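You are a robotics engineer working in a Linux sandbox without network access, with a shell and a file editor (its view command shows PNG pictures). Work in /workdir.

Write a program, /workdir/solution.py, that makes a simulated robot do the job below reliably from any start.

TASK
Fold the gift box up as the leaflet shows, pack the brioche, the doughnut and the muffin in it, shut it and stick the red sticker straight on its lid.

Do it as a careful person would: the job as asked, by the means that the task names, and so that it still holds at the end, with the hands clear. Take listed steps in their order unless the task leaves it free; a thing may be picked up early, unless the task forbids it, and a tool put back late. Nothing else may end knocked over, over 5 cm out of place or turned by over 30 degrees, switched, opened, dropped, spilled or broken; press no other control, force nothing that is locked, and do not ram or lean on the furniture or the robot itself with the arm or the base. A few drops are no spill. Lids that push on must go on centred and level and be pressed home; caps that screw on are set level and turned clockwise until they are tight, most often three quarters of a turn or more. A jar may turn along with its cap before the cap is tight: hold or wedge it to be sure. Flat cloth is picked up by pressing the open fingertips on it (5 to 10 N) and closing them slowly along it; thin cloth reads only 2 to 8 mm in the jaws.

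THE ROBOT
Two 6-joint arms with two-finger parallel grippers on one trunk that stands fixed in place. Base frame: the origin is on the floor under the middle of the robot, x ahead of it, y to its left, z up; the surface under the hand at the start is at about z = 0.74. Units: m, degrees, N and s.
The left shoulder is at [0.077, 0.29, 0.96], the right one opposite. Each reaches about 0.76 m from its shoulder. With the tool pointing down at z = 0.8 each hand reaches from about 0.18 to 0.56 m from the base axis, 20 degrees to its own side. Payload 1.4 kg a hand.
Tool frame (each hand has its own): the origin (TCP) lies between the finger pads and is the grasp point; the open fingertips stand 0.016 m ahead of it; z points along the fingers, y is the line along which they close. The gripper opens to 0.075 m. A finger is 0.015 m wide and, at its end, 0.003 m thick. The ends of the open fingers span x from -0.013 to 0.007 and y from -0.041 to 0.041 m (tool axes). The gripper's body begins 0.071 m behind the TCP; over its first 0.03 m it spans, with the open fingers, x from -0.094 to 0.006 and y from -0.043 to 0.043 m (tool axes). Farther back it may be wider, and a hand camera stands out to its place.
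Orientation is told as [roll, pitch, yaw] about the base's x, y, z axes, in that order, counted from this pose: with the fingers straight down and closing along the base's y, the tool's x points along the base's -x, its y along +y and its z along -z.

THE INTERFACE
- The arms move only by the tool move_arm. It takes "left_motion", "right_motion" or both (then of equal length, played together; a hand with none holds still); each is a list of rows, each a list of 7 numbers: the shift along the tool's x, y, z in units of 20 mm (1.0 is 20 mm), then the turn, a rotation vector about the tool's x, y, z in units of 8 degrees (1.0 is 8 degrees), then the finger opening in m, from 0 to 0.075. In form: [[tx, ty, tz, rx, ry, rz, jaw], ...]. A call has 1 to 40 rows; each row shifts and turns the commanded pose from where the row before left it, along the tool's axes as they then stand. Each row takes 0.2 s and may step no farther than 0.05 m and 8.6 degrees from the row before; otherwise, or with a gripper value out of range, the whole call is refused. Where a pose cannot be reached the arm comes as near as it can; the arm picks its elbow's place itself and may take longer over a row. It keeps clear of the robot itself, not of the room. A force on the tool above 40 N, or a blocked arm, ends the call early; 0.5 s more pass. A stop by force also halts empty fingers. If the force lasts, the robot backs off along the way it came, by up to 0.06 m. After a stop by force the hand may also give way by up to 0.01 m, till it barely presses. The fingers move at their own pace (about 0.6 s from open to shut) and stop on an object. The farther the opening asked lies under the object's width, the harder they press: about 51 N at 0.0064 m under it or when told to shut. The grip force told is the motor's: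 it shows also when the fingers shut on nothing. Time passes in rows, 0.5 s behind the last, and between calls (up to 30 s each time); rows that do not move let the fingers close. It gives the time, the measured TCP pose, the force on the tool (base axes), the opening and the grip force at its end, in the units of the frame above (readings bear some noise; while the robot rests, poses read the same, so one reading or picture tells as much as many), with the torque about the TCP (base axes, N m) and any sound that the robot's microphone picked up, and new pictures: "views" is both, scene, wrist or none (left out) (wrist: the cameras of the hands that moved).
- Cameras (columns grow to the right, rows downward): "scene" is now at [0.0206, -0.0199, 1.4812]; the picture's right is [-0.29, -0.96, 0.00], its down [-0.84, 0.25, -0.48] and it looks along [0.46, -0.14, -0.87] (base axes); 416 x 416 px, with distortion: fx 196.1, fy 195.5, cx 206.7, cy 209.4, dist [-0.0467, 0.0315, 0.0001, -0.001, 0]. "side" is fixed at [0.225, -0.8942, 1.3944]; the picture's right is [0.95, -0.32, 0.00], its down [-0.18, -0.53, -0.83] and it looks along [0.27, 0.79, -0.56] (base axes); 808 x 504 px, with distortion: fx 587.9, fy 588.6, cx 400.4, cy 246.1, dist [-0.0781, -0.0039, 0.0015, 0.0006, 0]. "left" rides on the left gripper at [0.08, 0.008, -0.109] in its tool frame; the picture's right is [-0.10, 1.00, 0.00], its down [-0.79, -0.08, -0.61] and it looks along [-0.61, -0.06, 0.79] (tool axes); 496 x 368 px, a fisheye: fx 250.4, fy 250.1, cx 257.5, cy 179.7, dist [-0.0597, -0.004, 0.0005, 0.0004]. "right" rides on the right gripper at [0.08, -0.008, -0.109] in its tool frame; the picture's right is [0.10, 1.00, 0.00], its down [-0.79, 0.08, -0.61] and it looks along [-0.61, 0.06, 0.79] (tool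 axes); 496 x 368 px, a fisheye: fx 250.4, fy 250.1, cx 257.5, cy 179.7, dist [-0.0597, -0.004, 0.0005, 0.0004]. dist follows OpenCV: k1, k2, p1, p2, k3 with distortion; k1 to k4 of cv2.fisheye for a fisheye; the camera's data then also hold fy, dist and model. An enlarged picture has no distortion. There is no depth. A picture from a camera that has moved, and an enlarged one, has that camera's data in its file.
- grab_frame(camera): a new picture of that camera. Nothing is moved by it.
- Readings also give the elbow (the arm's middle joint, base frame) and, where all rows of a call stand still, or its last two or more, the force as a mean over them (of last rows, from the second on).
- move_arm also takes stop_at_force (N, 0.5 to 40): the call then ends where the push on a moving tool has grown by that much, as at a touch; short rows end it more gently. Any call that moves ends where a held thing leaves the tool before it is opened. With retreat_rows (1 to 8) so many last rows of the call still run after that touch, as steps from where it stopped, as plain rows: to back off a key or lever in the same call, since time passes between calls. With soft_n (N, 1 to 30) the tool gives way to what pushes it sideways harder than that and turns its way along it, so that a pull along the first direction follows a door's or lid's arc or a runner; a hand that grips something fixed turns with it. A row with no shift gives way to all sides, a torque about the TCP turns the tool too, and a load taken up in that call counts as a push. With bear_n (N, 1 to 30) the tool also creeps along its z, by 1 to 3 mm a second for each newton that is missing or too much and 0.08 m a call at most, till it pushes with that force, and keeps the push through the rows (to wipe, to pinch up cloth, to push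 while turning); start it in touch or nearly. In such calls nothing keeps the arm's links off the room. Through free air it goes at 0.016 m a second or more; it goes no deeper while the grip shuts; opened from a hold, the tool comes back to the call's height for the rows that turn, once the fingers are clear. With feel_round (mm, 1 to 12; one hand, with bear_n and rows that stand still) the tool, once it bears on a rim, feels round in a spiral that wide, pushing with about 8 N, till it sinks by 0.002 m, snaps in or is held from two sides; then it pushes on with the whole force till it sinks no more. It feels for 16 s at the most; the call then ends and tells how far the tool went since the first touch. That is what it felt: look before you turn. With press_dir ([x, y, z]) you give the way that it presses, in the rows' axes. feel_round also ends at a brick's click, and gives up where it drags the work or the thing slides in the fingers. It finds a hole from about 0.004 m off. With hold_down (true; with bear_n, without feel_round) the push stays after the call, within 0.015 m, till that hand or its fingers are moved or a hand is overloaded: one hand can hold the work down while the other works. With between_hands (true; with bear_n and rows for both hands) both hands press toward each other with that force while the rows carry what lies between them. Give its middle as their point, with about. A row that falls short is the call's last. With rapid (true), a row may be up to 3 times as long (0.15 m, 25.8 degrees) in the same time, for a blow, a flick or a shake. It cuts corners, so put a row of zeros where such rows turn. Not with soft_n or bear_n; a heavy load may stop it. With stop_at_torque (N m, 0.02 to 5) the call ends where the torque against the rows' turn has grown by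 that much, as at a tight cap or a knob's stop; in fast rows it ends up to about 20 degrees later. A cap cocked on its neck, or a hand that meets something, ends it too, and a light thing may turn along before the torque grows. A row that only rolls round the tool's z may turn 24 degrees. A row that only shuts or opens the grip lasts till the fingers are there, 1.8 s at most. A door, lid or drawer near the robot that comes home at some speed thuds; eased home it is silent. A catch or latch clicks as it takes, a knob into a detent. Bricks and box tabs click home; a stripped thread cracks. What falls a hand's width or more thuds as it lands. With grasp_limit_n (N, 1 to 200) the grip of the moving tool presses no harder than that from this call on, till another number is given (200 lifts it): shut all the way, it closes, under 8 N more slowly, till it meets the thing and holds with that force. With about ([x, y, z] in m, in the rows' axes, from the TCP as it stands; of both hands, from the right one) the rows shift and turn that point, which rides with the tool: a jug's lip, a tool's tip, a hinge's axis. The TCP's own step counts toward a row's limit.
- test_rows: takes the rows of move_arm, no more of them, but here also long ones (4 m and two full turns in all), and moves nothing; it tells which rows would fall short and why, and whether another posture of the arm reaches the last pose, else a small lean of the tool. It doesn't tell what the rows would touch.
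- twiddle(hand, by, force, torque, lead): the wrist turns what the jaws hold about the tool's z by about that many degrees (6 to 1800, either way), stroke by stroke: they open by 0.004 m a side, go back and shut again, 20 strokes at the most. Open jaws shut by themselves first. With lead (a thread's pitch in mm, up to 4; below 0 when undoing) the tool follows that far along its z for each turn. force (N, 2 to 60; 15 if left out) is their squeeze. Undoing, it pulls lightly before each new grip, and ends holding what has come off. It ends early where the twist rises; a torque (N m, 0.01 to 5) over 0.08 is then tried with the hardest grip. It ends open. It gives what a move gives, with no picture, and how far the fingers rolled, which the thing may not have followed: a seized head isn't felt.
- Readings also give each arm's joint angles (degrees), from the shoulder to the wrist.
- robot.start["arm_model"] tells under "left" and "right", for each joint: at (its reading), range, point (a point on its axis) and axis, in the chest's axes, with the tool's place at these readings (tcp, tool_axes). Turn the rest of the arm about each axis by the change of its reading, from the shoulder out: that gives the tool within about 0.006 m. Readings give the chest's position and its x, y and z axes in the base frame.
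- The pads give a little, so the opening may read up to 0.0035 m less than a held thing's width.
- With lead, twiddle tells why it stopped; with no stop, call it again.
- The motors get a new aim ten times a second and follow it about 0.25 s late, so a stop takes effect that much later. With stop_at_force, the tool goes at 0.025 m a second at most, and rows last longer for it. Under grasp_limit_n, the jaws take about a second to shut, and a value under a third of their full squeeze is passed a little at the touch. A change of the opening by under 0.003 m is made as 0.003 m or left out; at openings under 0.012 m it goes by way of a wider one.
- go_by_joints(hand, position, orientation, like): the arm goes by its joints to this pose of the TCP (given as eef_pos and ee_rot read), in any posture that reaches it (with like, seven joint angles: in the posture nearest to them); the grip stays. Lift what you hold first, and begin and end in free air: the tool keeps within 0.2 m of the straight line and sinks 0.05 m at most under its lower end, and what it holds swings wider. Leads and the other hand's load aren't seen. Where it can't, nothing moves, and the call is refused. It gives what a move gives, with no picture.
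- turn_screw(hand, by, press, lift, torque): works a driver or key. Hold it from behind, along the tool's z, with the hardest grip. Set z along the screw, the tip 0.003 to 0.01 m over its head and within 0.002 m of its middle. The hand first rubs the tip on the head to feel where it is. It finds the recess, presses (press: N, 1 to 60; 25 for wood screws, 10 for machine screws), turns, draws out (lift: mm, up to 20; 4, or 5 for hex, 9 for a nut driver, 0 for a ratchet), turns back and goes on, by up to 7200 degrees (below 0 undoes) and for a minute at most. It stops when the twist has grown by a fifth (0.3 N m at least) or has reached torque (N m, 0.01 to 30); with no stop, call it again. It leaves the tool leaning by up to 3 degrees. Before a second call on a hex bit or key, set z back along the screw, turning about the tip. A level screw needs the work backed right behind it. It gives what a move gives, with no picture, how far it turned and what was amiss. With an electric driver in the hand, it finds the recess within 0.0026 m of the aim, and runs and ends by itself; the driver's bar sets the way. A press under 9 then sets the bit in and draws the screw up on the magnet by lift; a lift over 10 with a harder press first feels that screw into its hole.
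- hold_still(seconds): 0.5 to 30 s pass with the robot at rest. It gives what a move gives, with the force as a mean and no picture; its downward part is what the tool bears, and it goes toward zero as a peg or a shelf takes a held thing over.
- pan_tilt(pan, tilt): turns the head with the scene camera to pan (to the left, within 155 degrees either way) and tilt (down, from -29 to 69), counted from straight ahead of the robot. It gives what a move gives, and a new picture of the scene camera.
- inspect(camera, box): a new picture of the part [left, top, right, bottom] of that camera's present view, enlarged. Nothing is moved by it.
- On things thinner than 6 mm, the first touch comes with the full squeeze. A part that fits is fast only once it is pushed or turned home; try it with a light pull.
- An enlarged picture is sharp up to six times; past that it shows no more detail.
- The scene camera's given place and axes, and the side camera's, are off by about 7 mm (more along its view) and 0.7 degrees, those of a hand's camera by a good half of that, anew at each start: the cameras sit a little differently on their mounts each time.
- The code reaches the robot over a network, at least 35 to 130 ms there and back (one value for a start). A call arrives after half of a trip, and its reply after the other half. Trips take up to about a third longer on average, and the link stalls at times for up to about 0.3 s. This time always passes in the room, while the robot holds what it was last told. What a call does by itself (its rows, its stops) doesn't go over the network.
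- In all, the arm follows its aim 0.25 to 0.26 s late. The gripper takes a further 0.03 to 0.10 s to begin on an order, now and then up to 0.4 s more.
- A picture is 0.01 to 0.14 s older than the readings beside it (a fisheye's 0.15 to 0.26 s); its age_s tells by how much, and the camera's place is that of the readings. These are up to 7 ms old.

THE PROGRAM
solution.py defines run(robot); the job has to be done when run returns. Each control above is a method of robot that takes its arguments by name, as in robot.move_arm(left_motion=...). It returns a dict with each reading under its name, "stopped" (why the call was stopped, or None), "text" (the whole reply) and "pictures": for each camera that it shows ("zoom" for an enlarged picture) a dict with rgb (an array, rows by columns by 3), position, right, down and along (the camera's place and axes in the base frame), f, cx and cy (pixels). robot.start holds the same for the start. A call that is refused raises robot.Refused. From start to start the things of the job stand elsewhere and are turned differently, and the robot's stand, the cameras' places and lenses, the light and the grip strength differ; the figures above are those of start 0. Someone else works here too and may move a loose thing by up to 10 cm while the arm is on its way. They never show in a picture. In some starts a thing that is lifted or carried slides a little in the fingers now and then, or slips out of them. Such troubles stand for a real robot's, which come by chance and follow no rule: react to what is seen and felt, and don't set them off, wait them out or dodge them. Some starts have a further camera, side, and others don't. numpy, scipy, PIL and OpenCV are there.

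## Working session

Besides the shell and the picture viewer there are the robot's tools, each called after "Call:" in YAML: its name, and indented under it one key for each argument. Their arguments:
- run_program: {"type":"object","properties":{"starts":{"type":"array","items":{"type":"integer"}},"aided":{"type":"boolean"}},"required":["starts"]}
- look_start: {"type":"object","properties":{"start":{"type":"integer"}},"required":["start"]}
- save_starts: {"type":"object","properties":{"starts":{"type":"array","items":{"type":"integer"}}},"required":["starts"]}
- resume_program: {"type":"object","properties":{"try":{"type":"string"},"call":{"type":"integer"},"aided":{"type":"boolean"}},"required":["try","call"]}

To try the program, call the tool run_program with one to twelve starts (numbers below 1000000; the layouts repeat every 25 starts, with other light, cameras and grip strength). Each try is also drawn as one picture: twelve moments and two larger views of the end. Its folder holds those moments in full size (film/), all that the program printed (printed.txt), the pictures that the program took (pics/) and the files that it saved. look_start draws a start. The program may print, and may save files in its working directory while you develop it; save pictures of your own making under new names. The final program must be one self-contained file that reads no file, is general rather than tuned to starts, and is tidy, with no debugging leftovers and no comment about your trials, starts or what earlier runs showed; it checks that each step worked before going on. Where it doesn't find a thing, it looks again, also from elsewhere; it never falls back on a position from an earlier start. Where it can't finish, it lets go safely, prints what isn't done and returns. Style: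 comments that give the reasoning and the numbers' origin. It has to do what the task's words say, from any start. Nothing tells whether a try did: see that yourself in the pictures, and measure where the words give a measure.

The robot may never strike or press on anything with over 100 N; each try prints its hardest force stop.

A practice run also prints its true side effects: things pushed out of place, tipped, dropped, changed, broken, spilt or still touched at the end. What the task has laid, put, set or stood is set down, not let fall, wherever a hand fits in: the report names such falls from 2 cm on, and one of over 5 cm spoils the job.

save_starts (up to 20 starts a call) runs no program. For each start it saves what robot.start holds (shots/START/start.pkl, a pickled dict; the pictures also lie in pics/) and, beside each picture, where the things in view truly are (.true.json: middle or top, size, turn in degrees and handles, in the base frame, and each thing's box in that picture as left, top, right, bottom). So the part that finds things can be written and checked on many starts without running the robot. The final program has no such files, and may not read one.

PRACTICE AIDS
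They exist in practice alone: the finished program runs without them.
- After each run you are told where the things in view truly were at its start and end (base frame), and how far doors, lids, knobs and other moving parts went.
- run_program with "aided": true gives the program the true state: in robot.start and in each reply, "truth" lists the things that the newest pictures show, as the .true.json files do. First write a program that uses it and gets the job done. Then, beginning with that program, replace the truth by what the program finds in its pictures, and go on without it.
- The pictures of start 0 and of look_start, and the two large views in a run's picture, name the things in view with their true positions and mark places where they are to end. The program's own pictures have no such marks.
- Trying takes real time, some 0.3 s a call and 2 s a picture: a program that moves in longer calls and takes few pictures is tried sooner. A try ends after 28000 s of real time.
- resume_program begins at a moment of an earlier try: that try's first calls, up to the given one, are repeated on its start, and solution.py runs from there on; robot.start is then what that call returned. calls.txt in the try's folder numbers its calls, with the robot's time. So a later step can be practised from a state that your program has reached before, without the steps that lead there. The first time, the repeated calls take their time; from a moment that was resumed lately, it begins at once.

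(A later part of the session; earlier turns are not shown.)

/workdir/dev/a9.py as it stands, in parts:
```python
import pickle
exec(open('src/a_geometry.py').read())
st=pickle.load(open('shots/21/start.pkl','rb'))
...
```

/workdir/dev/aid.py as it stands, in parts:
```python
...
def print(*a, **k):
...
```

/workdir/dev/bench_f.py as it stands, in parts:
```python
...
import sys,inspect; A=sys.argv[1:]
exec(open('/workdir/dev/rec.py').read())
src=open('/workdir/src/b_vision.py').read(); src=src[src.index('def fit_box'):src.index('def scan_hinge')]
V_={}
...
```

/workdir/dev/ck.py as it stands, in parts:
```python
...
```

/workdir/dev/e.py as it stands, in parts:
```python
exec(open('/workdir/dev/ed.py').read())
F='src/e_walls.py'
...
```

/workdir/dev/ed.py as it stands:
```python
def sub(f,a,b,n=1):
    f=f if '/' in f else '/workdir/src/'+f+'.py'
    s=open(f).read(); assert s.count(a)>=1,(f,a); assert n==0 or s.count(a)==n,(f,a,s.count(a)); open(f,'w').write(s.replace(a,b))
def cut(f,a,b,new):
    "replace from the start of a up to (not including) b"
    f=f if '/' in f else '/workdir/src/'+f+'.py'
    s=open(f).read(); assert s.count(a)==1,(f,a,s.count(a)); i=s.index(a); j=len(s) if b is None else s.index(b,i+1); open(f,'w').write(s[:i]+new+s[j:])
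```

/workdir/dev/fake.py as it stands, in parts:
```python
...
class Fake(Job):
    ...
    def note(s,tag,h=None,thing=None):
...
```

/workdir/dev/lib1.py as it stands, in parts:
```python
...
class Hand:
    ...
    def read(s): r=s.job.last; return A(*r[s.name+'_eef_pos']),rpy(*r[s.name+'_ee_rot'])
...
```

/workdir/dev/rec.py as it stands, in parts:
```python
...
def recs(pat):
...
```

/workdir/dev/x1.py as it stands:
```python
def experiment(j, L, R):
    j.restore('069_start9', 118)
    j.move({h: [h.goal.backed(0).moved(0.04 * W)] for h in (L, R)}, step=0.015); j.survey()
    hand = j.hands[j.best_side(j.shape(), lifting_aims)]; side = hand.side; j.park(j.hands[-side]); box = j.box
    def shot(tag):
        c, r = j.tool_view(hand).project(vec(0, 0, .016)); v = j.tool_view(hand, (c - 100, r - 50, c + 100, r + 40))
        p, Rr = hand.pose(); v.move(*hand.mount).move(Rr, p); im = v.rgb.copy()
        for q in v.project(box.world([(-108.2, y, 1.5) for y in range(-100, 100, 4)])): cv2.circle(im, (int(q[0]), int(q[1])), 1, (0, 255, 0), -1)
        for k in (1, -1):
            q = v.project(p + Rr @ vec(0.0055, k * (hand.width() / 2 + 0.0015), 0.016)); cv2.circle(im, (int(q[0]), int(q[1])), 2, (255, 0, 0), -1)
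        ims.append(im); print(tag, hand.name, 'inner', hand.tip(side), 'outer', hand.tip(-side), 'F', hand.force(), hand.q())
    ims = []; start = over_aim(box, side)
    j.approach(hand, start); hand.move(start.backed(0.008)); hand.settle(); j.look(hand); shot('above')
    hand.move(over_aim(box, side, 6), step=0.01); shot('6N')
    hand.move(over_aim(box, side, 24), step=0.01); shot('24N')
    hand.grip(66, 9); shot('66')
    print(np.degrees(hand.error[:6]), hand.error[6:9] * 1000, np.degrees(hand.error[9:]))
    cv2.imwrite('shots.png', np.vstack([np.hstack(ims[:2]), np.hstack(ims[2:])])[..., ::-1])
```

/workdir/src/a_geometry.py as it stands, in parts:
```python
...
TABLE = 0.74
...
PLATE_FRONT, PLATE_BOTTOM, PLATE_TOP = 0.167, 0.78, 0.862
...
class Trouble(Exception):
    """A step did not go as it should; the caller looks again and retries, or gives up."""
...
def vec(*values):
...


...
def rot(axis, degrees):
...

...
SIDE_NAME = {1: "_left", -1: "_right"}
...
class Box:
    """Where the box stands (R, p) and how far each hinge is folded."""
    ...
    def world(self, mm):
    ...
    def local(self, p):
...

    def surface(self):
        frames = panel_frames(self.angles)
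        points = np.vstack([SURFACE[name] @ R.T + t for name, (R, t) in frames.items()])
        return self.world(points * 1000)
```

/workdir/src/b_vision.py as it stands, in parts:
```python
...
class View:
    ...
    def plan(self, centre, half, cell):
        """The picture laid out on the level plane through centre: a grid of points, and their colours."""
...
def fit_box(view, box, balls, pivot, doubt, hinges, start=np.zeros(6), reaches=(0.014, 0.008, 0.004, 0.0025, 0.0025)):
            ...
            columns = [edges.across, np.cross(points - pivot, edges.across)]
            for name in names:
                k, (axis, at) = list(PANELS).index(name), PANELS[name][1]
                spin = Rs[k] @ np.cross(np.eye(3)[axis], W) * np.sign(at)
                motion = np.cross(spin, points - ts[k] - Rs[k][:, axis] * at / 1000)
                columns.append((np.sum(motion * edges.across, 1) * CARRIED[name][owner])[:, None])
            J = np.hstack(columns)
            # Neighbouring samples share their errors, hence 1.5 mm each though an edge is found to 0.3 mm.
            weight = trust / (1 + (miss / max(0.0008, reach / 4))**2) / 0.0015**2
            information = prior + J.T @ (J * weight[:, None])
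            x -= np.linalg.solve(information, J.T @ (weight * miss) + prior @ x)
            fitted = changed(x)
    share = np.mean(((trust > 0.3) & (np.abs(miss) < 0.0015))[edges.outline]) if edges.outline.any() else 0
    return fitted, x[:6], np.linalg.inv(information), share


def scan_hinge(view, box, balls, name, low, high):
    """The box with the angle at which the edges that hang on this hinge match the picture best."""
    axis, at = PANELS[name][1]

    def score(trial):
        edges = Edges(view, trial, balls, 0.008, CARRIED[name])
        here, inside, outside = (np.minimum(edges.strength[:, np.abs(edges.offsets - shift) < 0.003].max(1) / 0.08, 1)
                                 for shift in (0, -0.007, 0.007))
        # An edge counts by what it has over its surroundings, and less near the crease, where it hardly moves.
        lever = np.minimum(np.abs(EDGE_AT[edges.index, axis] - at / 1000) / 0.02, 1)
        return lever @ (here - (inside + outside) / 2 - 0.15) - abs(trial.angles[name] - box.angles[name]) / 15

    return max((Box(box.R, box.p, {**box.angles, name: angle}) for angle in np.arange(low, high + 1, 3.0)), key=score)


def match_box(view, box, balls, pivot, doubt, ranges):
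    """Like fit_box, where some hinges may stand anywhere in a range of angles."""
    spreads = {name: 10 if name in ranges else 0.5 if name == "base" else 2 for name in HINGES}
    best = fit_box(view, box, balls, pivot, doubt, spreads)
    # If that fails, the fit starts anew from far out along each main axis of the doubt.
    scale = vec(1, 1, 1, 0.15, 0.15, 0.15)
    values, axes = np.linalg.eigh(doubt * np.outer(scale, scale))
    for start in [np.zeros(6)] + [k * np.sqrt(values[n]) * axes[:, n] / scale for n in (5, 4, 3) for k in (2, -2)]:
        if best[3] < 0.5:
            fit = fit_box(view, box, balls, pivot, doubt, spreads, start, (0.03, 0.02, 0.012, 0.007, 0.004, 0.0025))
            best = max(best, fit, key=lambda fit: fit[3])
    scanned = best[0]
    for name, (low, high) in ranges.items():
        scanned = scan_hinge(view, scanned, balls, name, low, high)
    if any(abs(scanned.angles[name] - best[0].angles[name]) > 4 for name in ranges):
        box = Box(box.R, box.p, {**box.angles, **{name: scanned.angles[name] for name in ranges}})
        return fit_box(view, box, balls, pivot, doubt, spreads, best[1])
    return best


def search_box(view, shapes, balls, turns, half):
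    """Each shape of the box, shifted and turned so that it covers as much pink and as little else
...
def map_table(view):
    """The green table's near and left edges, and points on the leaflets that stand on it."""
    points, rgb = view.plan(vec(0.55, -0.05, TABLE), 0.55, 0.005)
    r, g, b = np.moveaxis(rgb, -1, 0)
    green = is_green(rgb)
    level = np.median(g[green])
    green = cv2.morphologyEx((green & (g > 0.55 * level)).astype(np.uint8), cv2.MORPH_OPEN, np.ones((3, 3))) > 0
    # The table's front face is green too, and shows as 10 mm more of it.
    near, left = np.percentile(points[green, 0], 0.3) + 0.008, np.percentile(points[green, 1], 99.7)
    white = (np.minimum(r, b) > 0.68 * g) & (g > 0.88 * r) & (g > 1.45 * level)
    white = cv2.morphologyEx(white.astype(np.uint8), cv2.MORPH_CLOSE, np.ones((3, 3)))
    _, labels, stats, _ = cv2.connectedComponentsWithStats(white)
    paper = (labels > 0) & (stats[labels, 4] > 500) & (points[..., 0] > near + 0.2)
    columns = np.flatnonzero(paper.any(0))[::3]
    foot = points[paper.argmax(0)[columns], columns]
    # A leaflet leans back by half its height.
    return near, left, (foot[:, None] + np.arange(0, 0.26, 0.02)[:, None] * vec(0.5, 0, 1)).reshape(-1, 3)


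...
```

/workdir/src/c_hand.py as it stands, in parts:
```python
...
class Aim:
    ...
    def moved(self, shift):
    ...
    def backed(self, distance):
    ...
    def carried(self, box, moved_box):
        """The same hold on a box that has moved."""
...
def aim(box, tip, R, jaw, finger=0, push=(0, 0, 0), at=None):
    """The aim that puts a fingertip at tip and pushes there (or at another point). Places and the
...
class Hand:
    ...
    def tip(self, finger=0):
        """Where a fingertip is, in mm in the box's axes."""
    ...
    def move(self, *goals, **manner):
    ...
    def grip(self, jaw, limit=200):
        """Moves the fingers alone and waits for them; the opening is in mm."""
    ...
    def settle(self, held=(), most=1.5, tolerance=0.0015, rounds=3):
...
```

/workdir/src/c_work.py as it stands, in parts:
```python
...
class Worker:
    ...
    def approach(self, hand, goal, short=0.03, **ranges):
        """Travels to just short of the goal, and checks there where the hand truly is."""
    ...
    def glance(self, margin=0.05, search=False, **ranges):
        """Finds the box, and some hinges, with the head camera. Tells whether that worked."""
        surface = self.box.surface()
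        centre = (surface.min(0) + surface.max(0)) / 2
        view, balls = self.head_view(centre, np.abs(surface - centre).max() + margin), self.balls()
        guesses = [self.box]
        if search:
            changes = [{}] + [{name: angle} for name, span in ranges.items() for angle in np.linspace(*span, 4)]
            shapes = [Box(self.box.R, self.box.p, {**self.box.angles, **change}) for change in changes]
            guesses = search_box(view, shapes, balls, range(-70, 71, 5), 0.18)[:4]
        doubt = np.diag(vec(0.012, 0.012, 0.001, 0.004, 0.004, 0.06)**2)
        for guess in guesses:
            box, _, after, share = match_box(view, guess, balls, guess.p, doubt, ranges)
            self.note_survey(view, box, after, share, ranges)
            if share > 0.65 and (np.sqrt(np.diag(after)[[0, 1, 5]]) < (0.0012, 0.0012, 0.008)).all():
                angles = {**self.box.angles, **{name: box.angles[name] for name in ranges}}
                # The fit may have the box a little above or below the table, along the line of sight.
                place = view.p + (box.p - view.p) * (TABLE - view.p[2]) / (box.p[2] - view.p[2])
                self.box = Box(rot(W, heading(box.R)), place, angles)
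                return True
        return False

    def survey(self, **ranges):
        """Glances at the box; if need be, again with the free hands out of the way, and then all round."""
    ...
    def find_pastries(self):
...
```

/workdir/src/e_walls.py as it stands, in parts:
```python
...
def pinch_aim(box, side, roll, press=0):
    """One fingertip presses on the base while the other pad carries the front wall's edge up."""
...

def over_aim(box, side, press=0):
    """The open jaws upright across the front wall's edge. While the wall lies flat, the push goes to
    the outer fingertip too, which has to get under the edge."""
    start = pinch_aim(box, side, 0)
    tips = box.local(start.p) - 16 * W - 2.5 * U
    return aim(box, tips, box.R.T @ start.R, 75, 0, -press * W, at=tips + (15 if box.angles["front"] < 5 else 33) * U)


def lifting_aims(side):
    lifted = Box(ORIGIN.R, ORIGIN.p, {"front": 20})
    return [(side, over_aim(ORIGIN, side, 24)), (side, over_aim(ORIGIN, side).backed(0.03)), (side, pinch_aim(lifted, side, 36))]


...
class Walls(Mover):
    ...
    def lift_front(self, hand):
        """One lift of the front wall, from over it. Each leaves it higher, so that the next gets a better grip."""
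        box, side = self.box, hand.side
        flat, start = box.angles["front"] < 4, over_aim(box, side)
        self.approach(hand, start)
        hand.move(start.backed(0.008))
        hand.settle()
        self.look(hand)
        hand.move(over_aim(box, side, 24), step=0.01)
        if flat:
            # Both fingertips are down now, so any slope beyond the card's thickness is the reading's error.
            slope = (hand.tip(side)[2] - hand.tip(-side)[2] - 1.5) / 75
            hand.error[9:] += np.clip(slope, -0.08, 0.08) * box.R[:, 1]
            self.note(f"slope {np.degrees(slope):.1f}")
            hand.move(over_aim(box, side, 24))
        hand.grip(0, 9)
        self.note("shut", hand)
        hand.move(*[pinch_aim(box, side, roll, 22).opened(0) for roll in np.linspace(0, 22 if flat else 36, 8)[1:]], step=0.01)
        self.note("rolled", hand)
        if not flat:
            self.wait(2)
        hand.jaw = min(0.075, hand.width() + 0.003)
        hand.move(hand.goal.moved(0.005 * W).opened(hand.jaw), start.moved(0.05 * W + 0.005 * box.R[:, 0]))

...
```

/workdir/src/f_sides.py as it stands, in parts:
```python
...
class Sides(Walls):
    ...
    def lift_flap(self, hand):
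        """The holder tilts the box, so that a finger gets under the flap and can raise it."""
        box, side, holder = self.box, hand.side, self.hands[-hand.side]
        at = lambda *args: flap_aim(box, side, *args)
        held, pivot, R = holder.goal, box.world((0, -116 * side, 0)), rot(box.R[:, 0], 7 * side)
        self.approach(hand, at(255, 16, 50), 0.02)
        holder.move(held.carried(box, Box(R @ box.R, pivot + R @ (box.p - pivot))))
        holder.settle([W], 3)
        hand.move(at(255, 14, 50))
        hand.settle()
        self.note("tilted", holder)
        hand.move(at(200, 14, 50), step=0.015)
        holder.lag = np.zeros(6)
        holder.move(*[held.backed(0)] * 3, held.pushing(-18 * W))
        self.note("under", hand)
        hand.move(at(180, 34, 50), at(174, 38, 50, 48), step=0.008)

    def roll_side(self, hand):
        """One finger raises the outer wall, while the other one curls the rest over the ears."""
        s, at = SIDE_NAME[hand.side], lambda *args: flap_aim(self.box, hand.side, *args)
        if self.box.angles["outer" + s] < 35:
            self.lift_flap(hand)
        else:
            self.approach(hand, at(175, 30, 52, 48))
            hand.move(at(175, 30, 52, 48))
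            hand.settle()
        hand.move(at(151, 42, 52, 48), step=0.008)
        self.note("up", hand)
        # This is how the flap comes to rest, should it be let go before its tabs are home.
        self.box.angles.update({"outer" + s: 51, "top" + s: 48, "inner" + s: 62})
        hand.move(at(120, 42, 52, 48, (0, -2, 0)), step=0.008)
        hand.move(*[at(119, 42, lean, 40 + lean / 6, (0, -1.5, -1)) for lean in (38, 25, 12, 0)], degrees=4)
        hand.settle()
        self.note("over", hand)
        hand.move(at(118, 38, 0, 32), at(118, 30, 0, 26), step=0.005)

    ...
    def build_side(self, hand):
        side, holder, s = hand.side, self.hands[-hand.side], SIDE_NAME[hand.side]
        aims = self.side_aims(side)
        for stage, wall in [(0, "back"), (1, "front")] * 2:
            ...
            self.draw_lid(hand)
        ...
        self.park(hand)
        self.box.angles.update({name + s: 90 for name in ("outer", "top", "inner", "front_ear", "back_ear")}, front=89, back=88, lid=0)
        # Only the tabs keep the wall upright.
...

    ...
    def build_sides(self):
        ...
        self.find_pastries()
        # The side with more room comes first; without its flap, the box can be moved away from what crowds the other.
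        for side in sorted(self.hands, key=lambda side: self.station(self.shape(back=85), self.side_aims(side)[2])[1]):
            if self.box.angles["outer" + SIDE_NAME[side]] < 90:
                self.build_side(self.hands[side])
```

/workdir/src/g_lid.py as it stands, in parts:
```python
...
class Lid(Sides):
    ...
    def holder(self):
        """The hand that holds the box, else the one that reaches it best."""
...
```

View /workdir/dev/m.png

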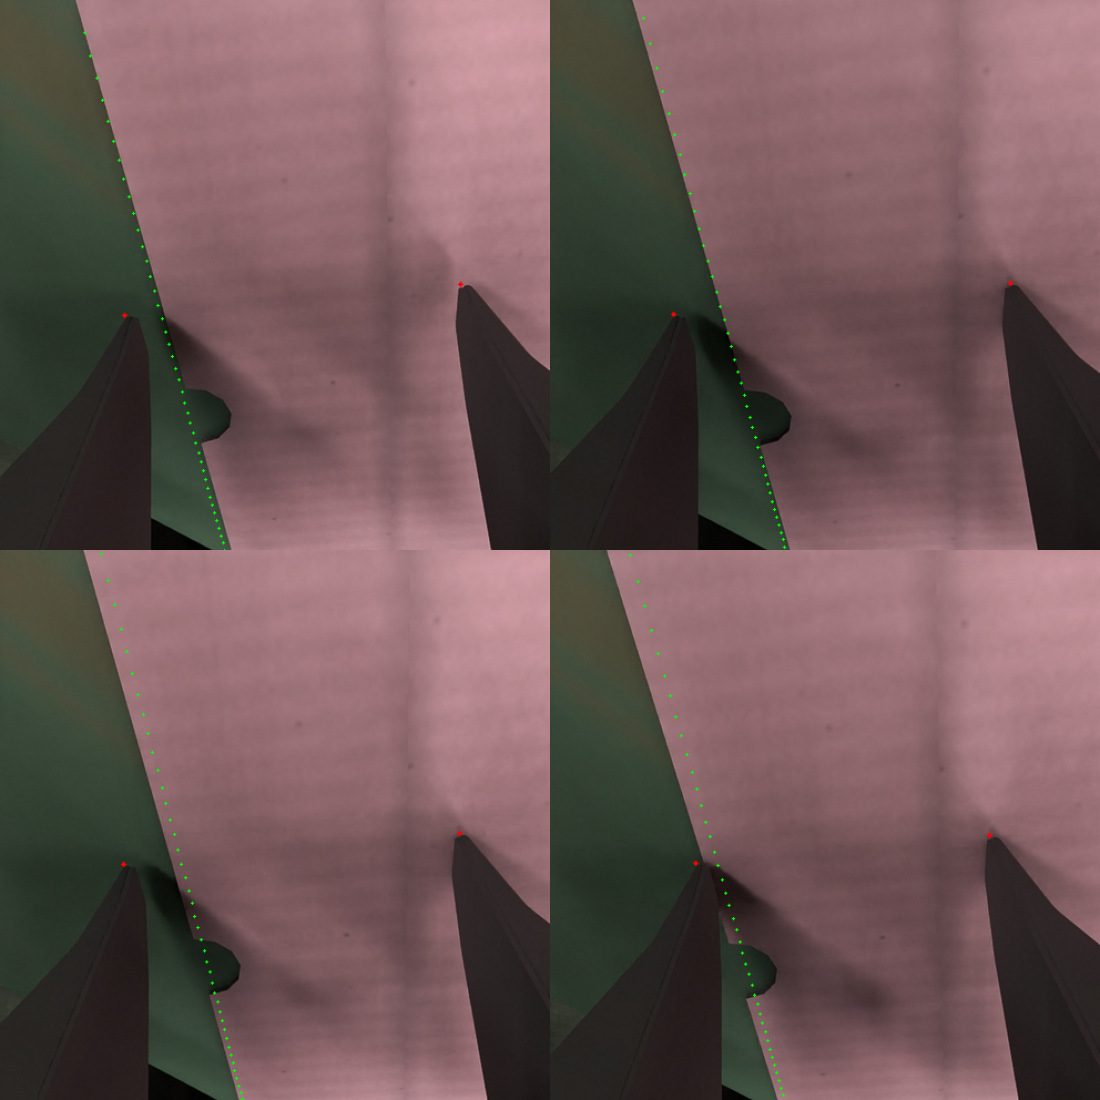

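```bash
cd /workdir && cat > /tmp/p3.py <<'EOF'
exec(open('/workdir/dev/ed.py').read())
# lift
cut('e_walls','def over_aim','def lifting_aims','''def over_aim(box, side, press=0, at=15):
    """The open jaws upright across the front wall's edge. They push so many mm inward of their middle."""
    start = pinch_aim(box, side, 0)
    tips = box.local(start.p) - 16 * W - 2.5 * U
    return aim(box, tips, box.R.T @ start.R, 75, 0, -press * W, at=tips + at * U)


''')
cut('e_walls','        hand.move(over_aim(box, side, 24), step=0.01)\n','        hand.grip(0, 9)','''        # A push that began in the air would swing the soft wrist aside.
        hand.move(start.backed(-0.002), step=0.004)
        at = 15 if box.angles["front"] < 5 else 33
        hand.move(over_aim(box, side, 24, at), step=0.01)
        for _ in range(2 * flat):
            # The outer fingertip has to be on the table, 1.5 mm lower than the inner one, to catch the edge.
            high = hand.tip(-side)[2] - hand.tip(side)[2] + 1.5
            self.note(f"high {high:.1f}")
            if high > 0.7:
                at -= min(6 * high, 18)
                hand.move(over_aim(box, side, 24, at))
''')
# fit
sub('b_vision','''            weight = trust / (1 + (miss / max(0.0008, reach / 4))**2) / 0.0015**2
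''','''            weight = trust / (1 + (miss / max(0.0008, reach / 4))**2) / 0.0015**2
            # Edges within the outline are easily mistaken for each other or for shadows.
            weight *= np.where(edges.outline, 1, 0.15)
''')
# flap shapes
sub('a_geometry','''    def surface(self):''','''    def folded(self, angles):
        """The box with other angles. The rest of a side flap is taken to be as it stays with that outer
        wall: flat, curled up and sprung half open, or locked."""
        angles = dict(angles)
        for s in SIDE_NAME.values():
            if (outer := angles.get("outer" + s)) is not None:
                angles["top" + s], angles["inner" + s] = (90, 90) if outer > 76 else (48, 62) if outer > 35 else (0, 0)
        return Box(self.R, self.p, {**self.angles, **angles})

    def surface(self):''')
sub('b_vision','max((Box(box.R, box.p, {**box.angles, name: angle}) for angle in','max((box.folded({name: angle}) for angle in')
sub('b_vision','''        box = Box(box.R, box.p, {**box.angles, **{name: scanned.angles[name] for name in ranges}})
''','''        box = box.folded({name: scanned.angles[name] for name in ranges})
''')
sub('c_work','''            shapes = [Box(self.box.R, self.box.p, {**self.box.angles, **change}) for change in changes]
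            guesses = search_box(view, shapes, balls, range(-70, 71, 5), 0.18)[:4]''','''            guesses = search_box(view, list(map(self.box.folded, changes)), balls, range(-70, 71, 5), 0.18)[:4]''')
sub('c_work','angles = {**self.box.angles, **{name: box.angles[name] for name in ranges}}','angles = self.box.folded({name: box.angles[name] for name in ranges}).angles')
cut('f_sides','        held, pivot, R = holder.goal','        hand.move(at(255, 14, 50))','''        held, pivot, R = holder.goal, box.world((0, -116 * side, 0)), rot(box.R[:, 0], 7 * side)
        self.approach(hand, at(255, 16, 50), 0.02)
        # The box is lifted first; on the table it would turn in the jaws instead of tilting.
        holder.move(held.moved(0.009 * W))
        holder.settle(most=3, tolerance=0.003)
        holder.move(held.carried(box, Box(R @ box.R, pivot + R @ (box.p - pivot))).moved(0.002 * W))
        holder.settle(most=3, tolerance=0.002)
''')
cut('f_sides','        # This is how the flap comes to rest','        hand.move(at(120, 42, 52, 48, (0, -2, 0))','''        self.box = self.box.folded({"outer" + s: 51})
        if self.glance(**{"outer" + s: (0, 66)}) and self.box.angles["outer" + s] < 15:
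            raise Trouble(f"the {hand.name} hand did not get under the flap")
        # This is how the flap comes to rest, should it be let go before its tabs are home.
        self.box = self.box.folded({"outer" + s: 51})
''')
cut('f_sides','        self.box.angles.update({name + s: 90 for name in ("outer"','        # The side with more room','''        self.box = self.box.folded({"front": 89, "back": 88, "lid": 0, **{name + s: 90 for name in ("outer", "front_ear", "back_ear")}})
        # Only the tabs keep the wall upright.
        self.survey(**{"outer" + s: (0, 93)})
        if self.box.angles["outer" + s] <= 76:
            raise Trouble(f"the {hand.name} side does not click home")
        self.box.angles["outer" + s] = 90

    def build_sides(self):
        self.survey(**{"outer" + s: (0, 93) for s in SIDE_NAME.values() if self.box.angles["outer" + s] <= 76})
        self.find_pastries()
''')
sub('f_sides','if self.box.angles["outer" + SIDE_NAME[side]] < 90:','if self.box.angles["outer" + SIDE_NAME[side]] <= 76:')
# table edge
cut('b_vision','    green = cv2.morphologyEx((green & (g > 0.55','    white = (np.minimum','''    green = cv2.morphologyEx((green & (g > 0.55 * level)).astype(np.uint8), cv2.MORPH_OPEN, np.ones((3, 3))) > 0
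    # In some light the robot's plate looks green, too.
    green &= points[..., 0] > PLATE_FRONT - 0.008
    # The table's front face is green too, and shows as 10 mm more of it.
    near, left = np.percentile(points[green, 0], 0.3) + 0.008, np.percentile(points[green, 1], 99.7)
''')
EOF
python3 /tmp/p3.py; cat > /tmp/a.py <<'EOF'
exec(open('/workdir/dev/rec.py').read())
for run in sorted(glob.glob('/workdir/runs/06[0129]_*')):
    r=next((r for r in recs(run.split('/')[-1]) if r['kind']=='map'),None)
    if r: 
        e,l,f=map_table(r['view']); print(run[-12:].replace('start',''),f'{e:.3f} {r["edge"]:.3f} {len(f)}',end='; ')
        if run.endswith('069_start9'): points, rgb = r['view'].plan(vec(0.55, -0.05, TABLE), 0.55, 0.005); print(rgb[4:50:3,100].astype(int).tolist())
EOF
python3 /tmp/a.py
```

```text
/062_10 0.248 0.248 507; /062_14 0.253 0.253 494; /062_16 0.248 0.248 507; /062_18 0.208 0.208 533; /062_21 0.313 0.313 481; s/062_4 0.203 0.023 520; s/069_0 0.308 0.308 468; /069_10 0.248 0.248 507; /069_14 0.253 0.253 494; /069_16 0.248 0.248 507; /069_21 0.313 0.313 481; /069_23 0.193 0.193 533; s/069_4 0.203 0.023 520; s/069_9 0.253 0.033 494; [[62, 65, 68], [63, 68, 70], [63, 67, 70], [68, 72, 74], [70, 75, 77], [71, 76, 78], [76, 80, 82], [76, 82, 84], [78, 84, 84], [79, 84, 86], [81, 87, 88], [93, 99, 98], [26, 27, 21], [28, 32, 24], [28, 30, 23], [39, 52, 41]]
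```

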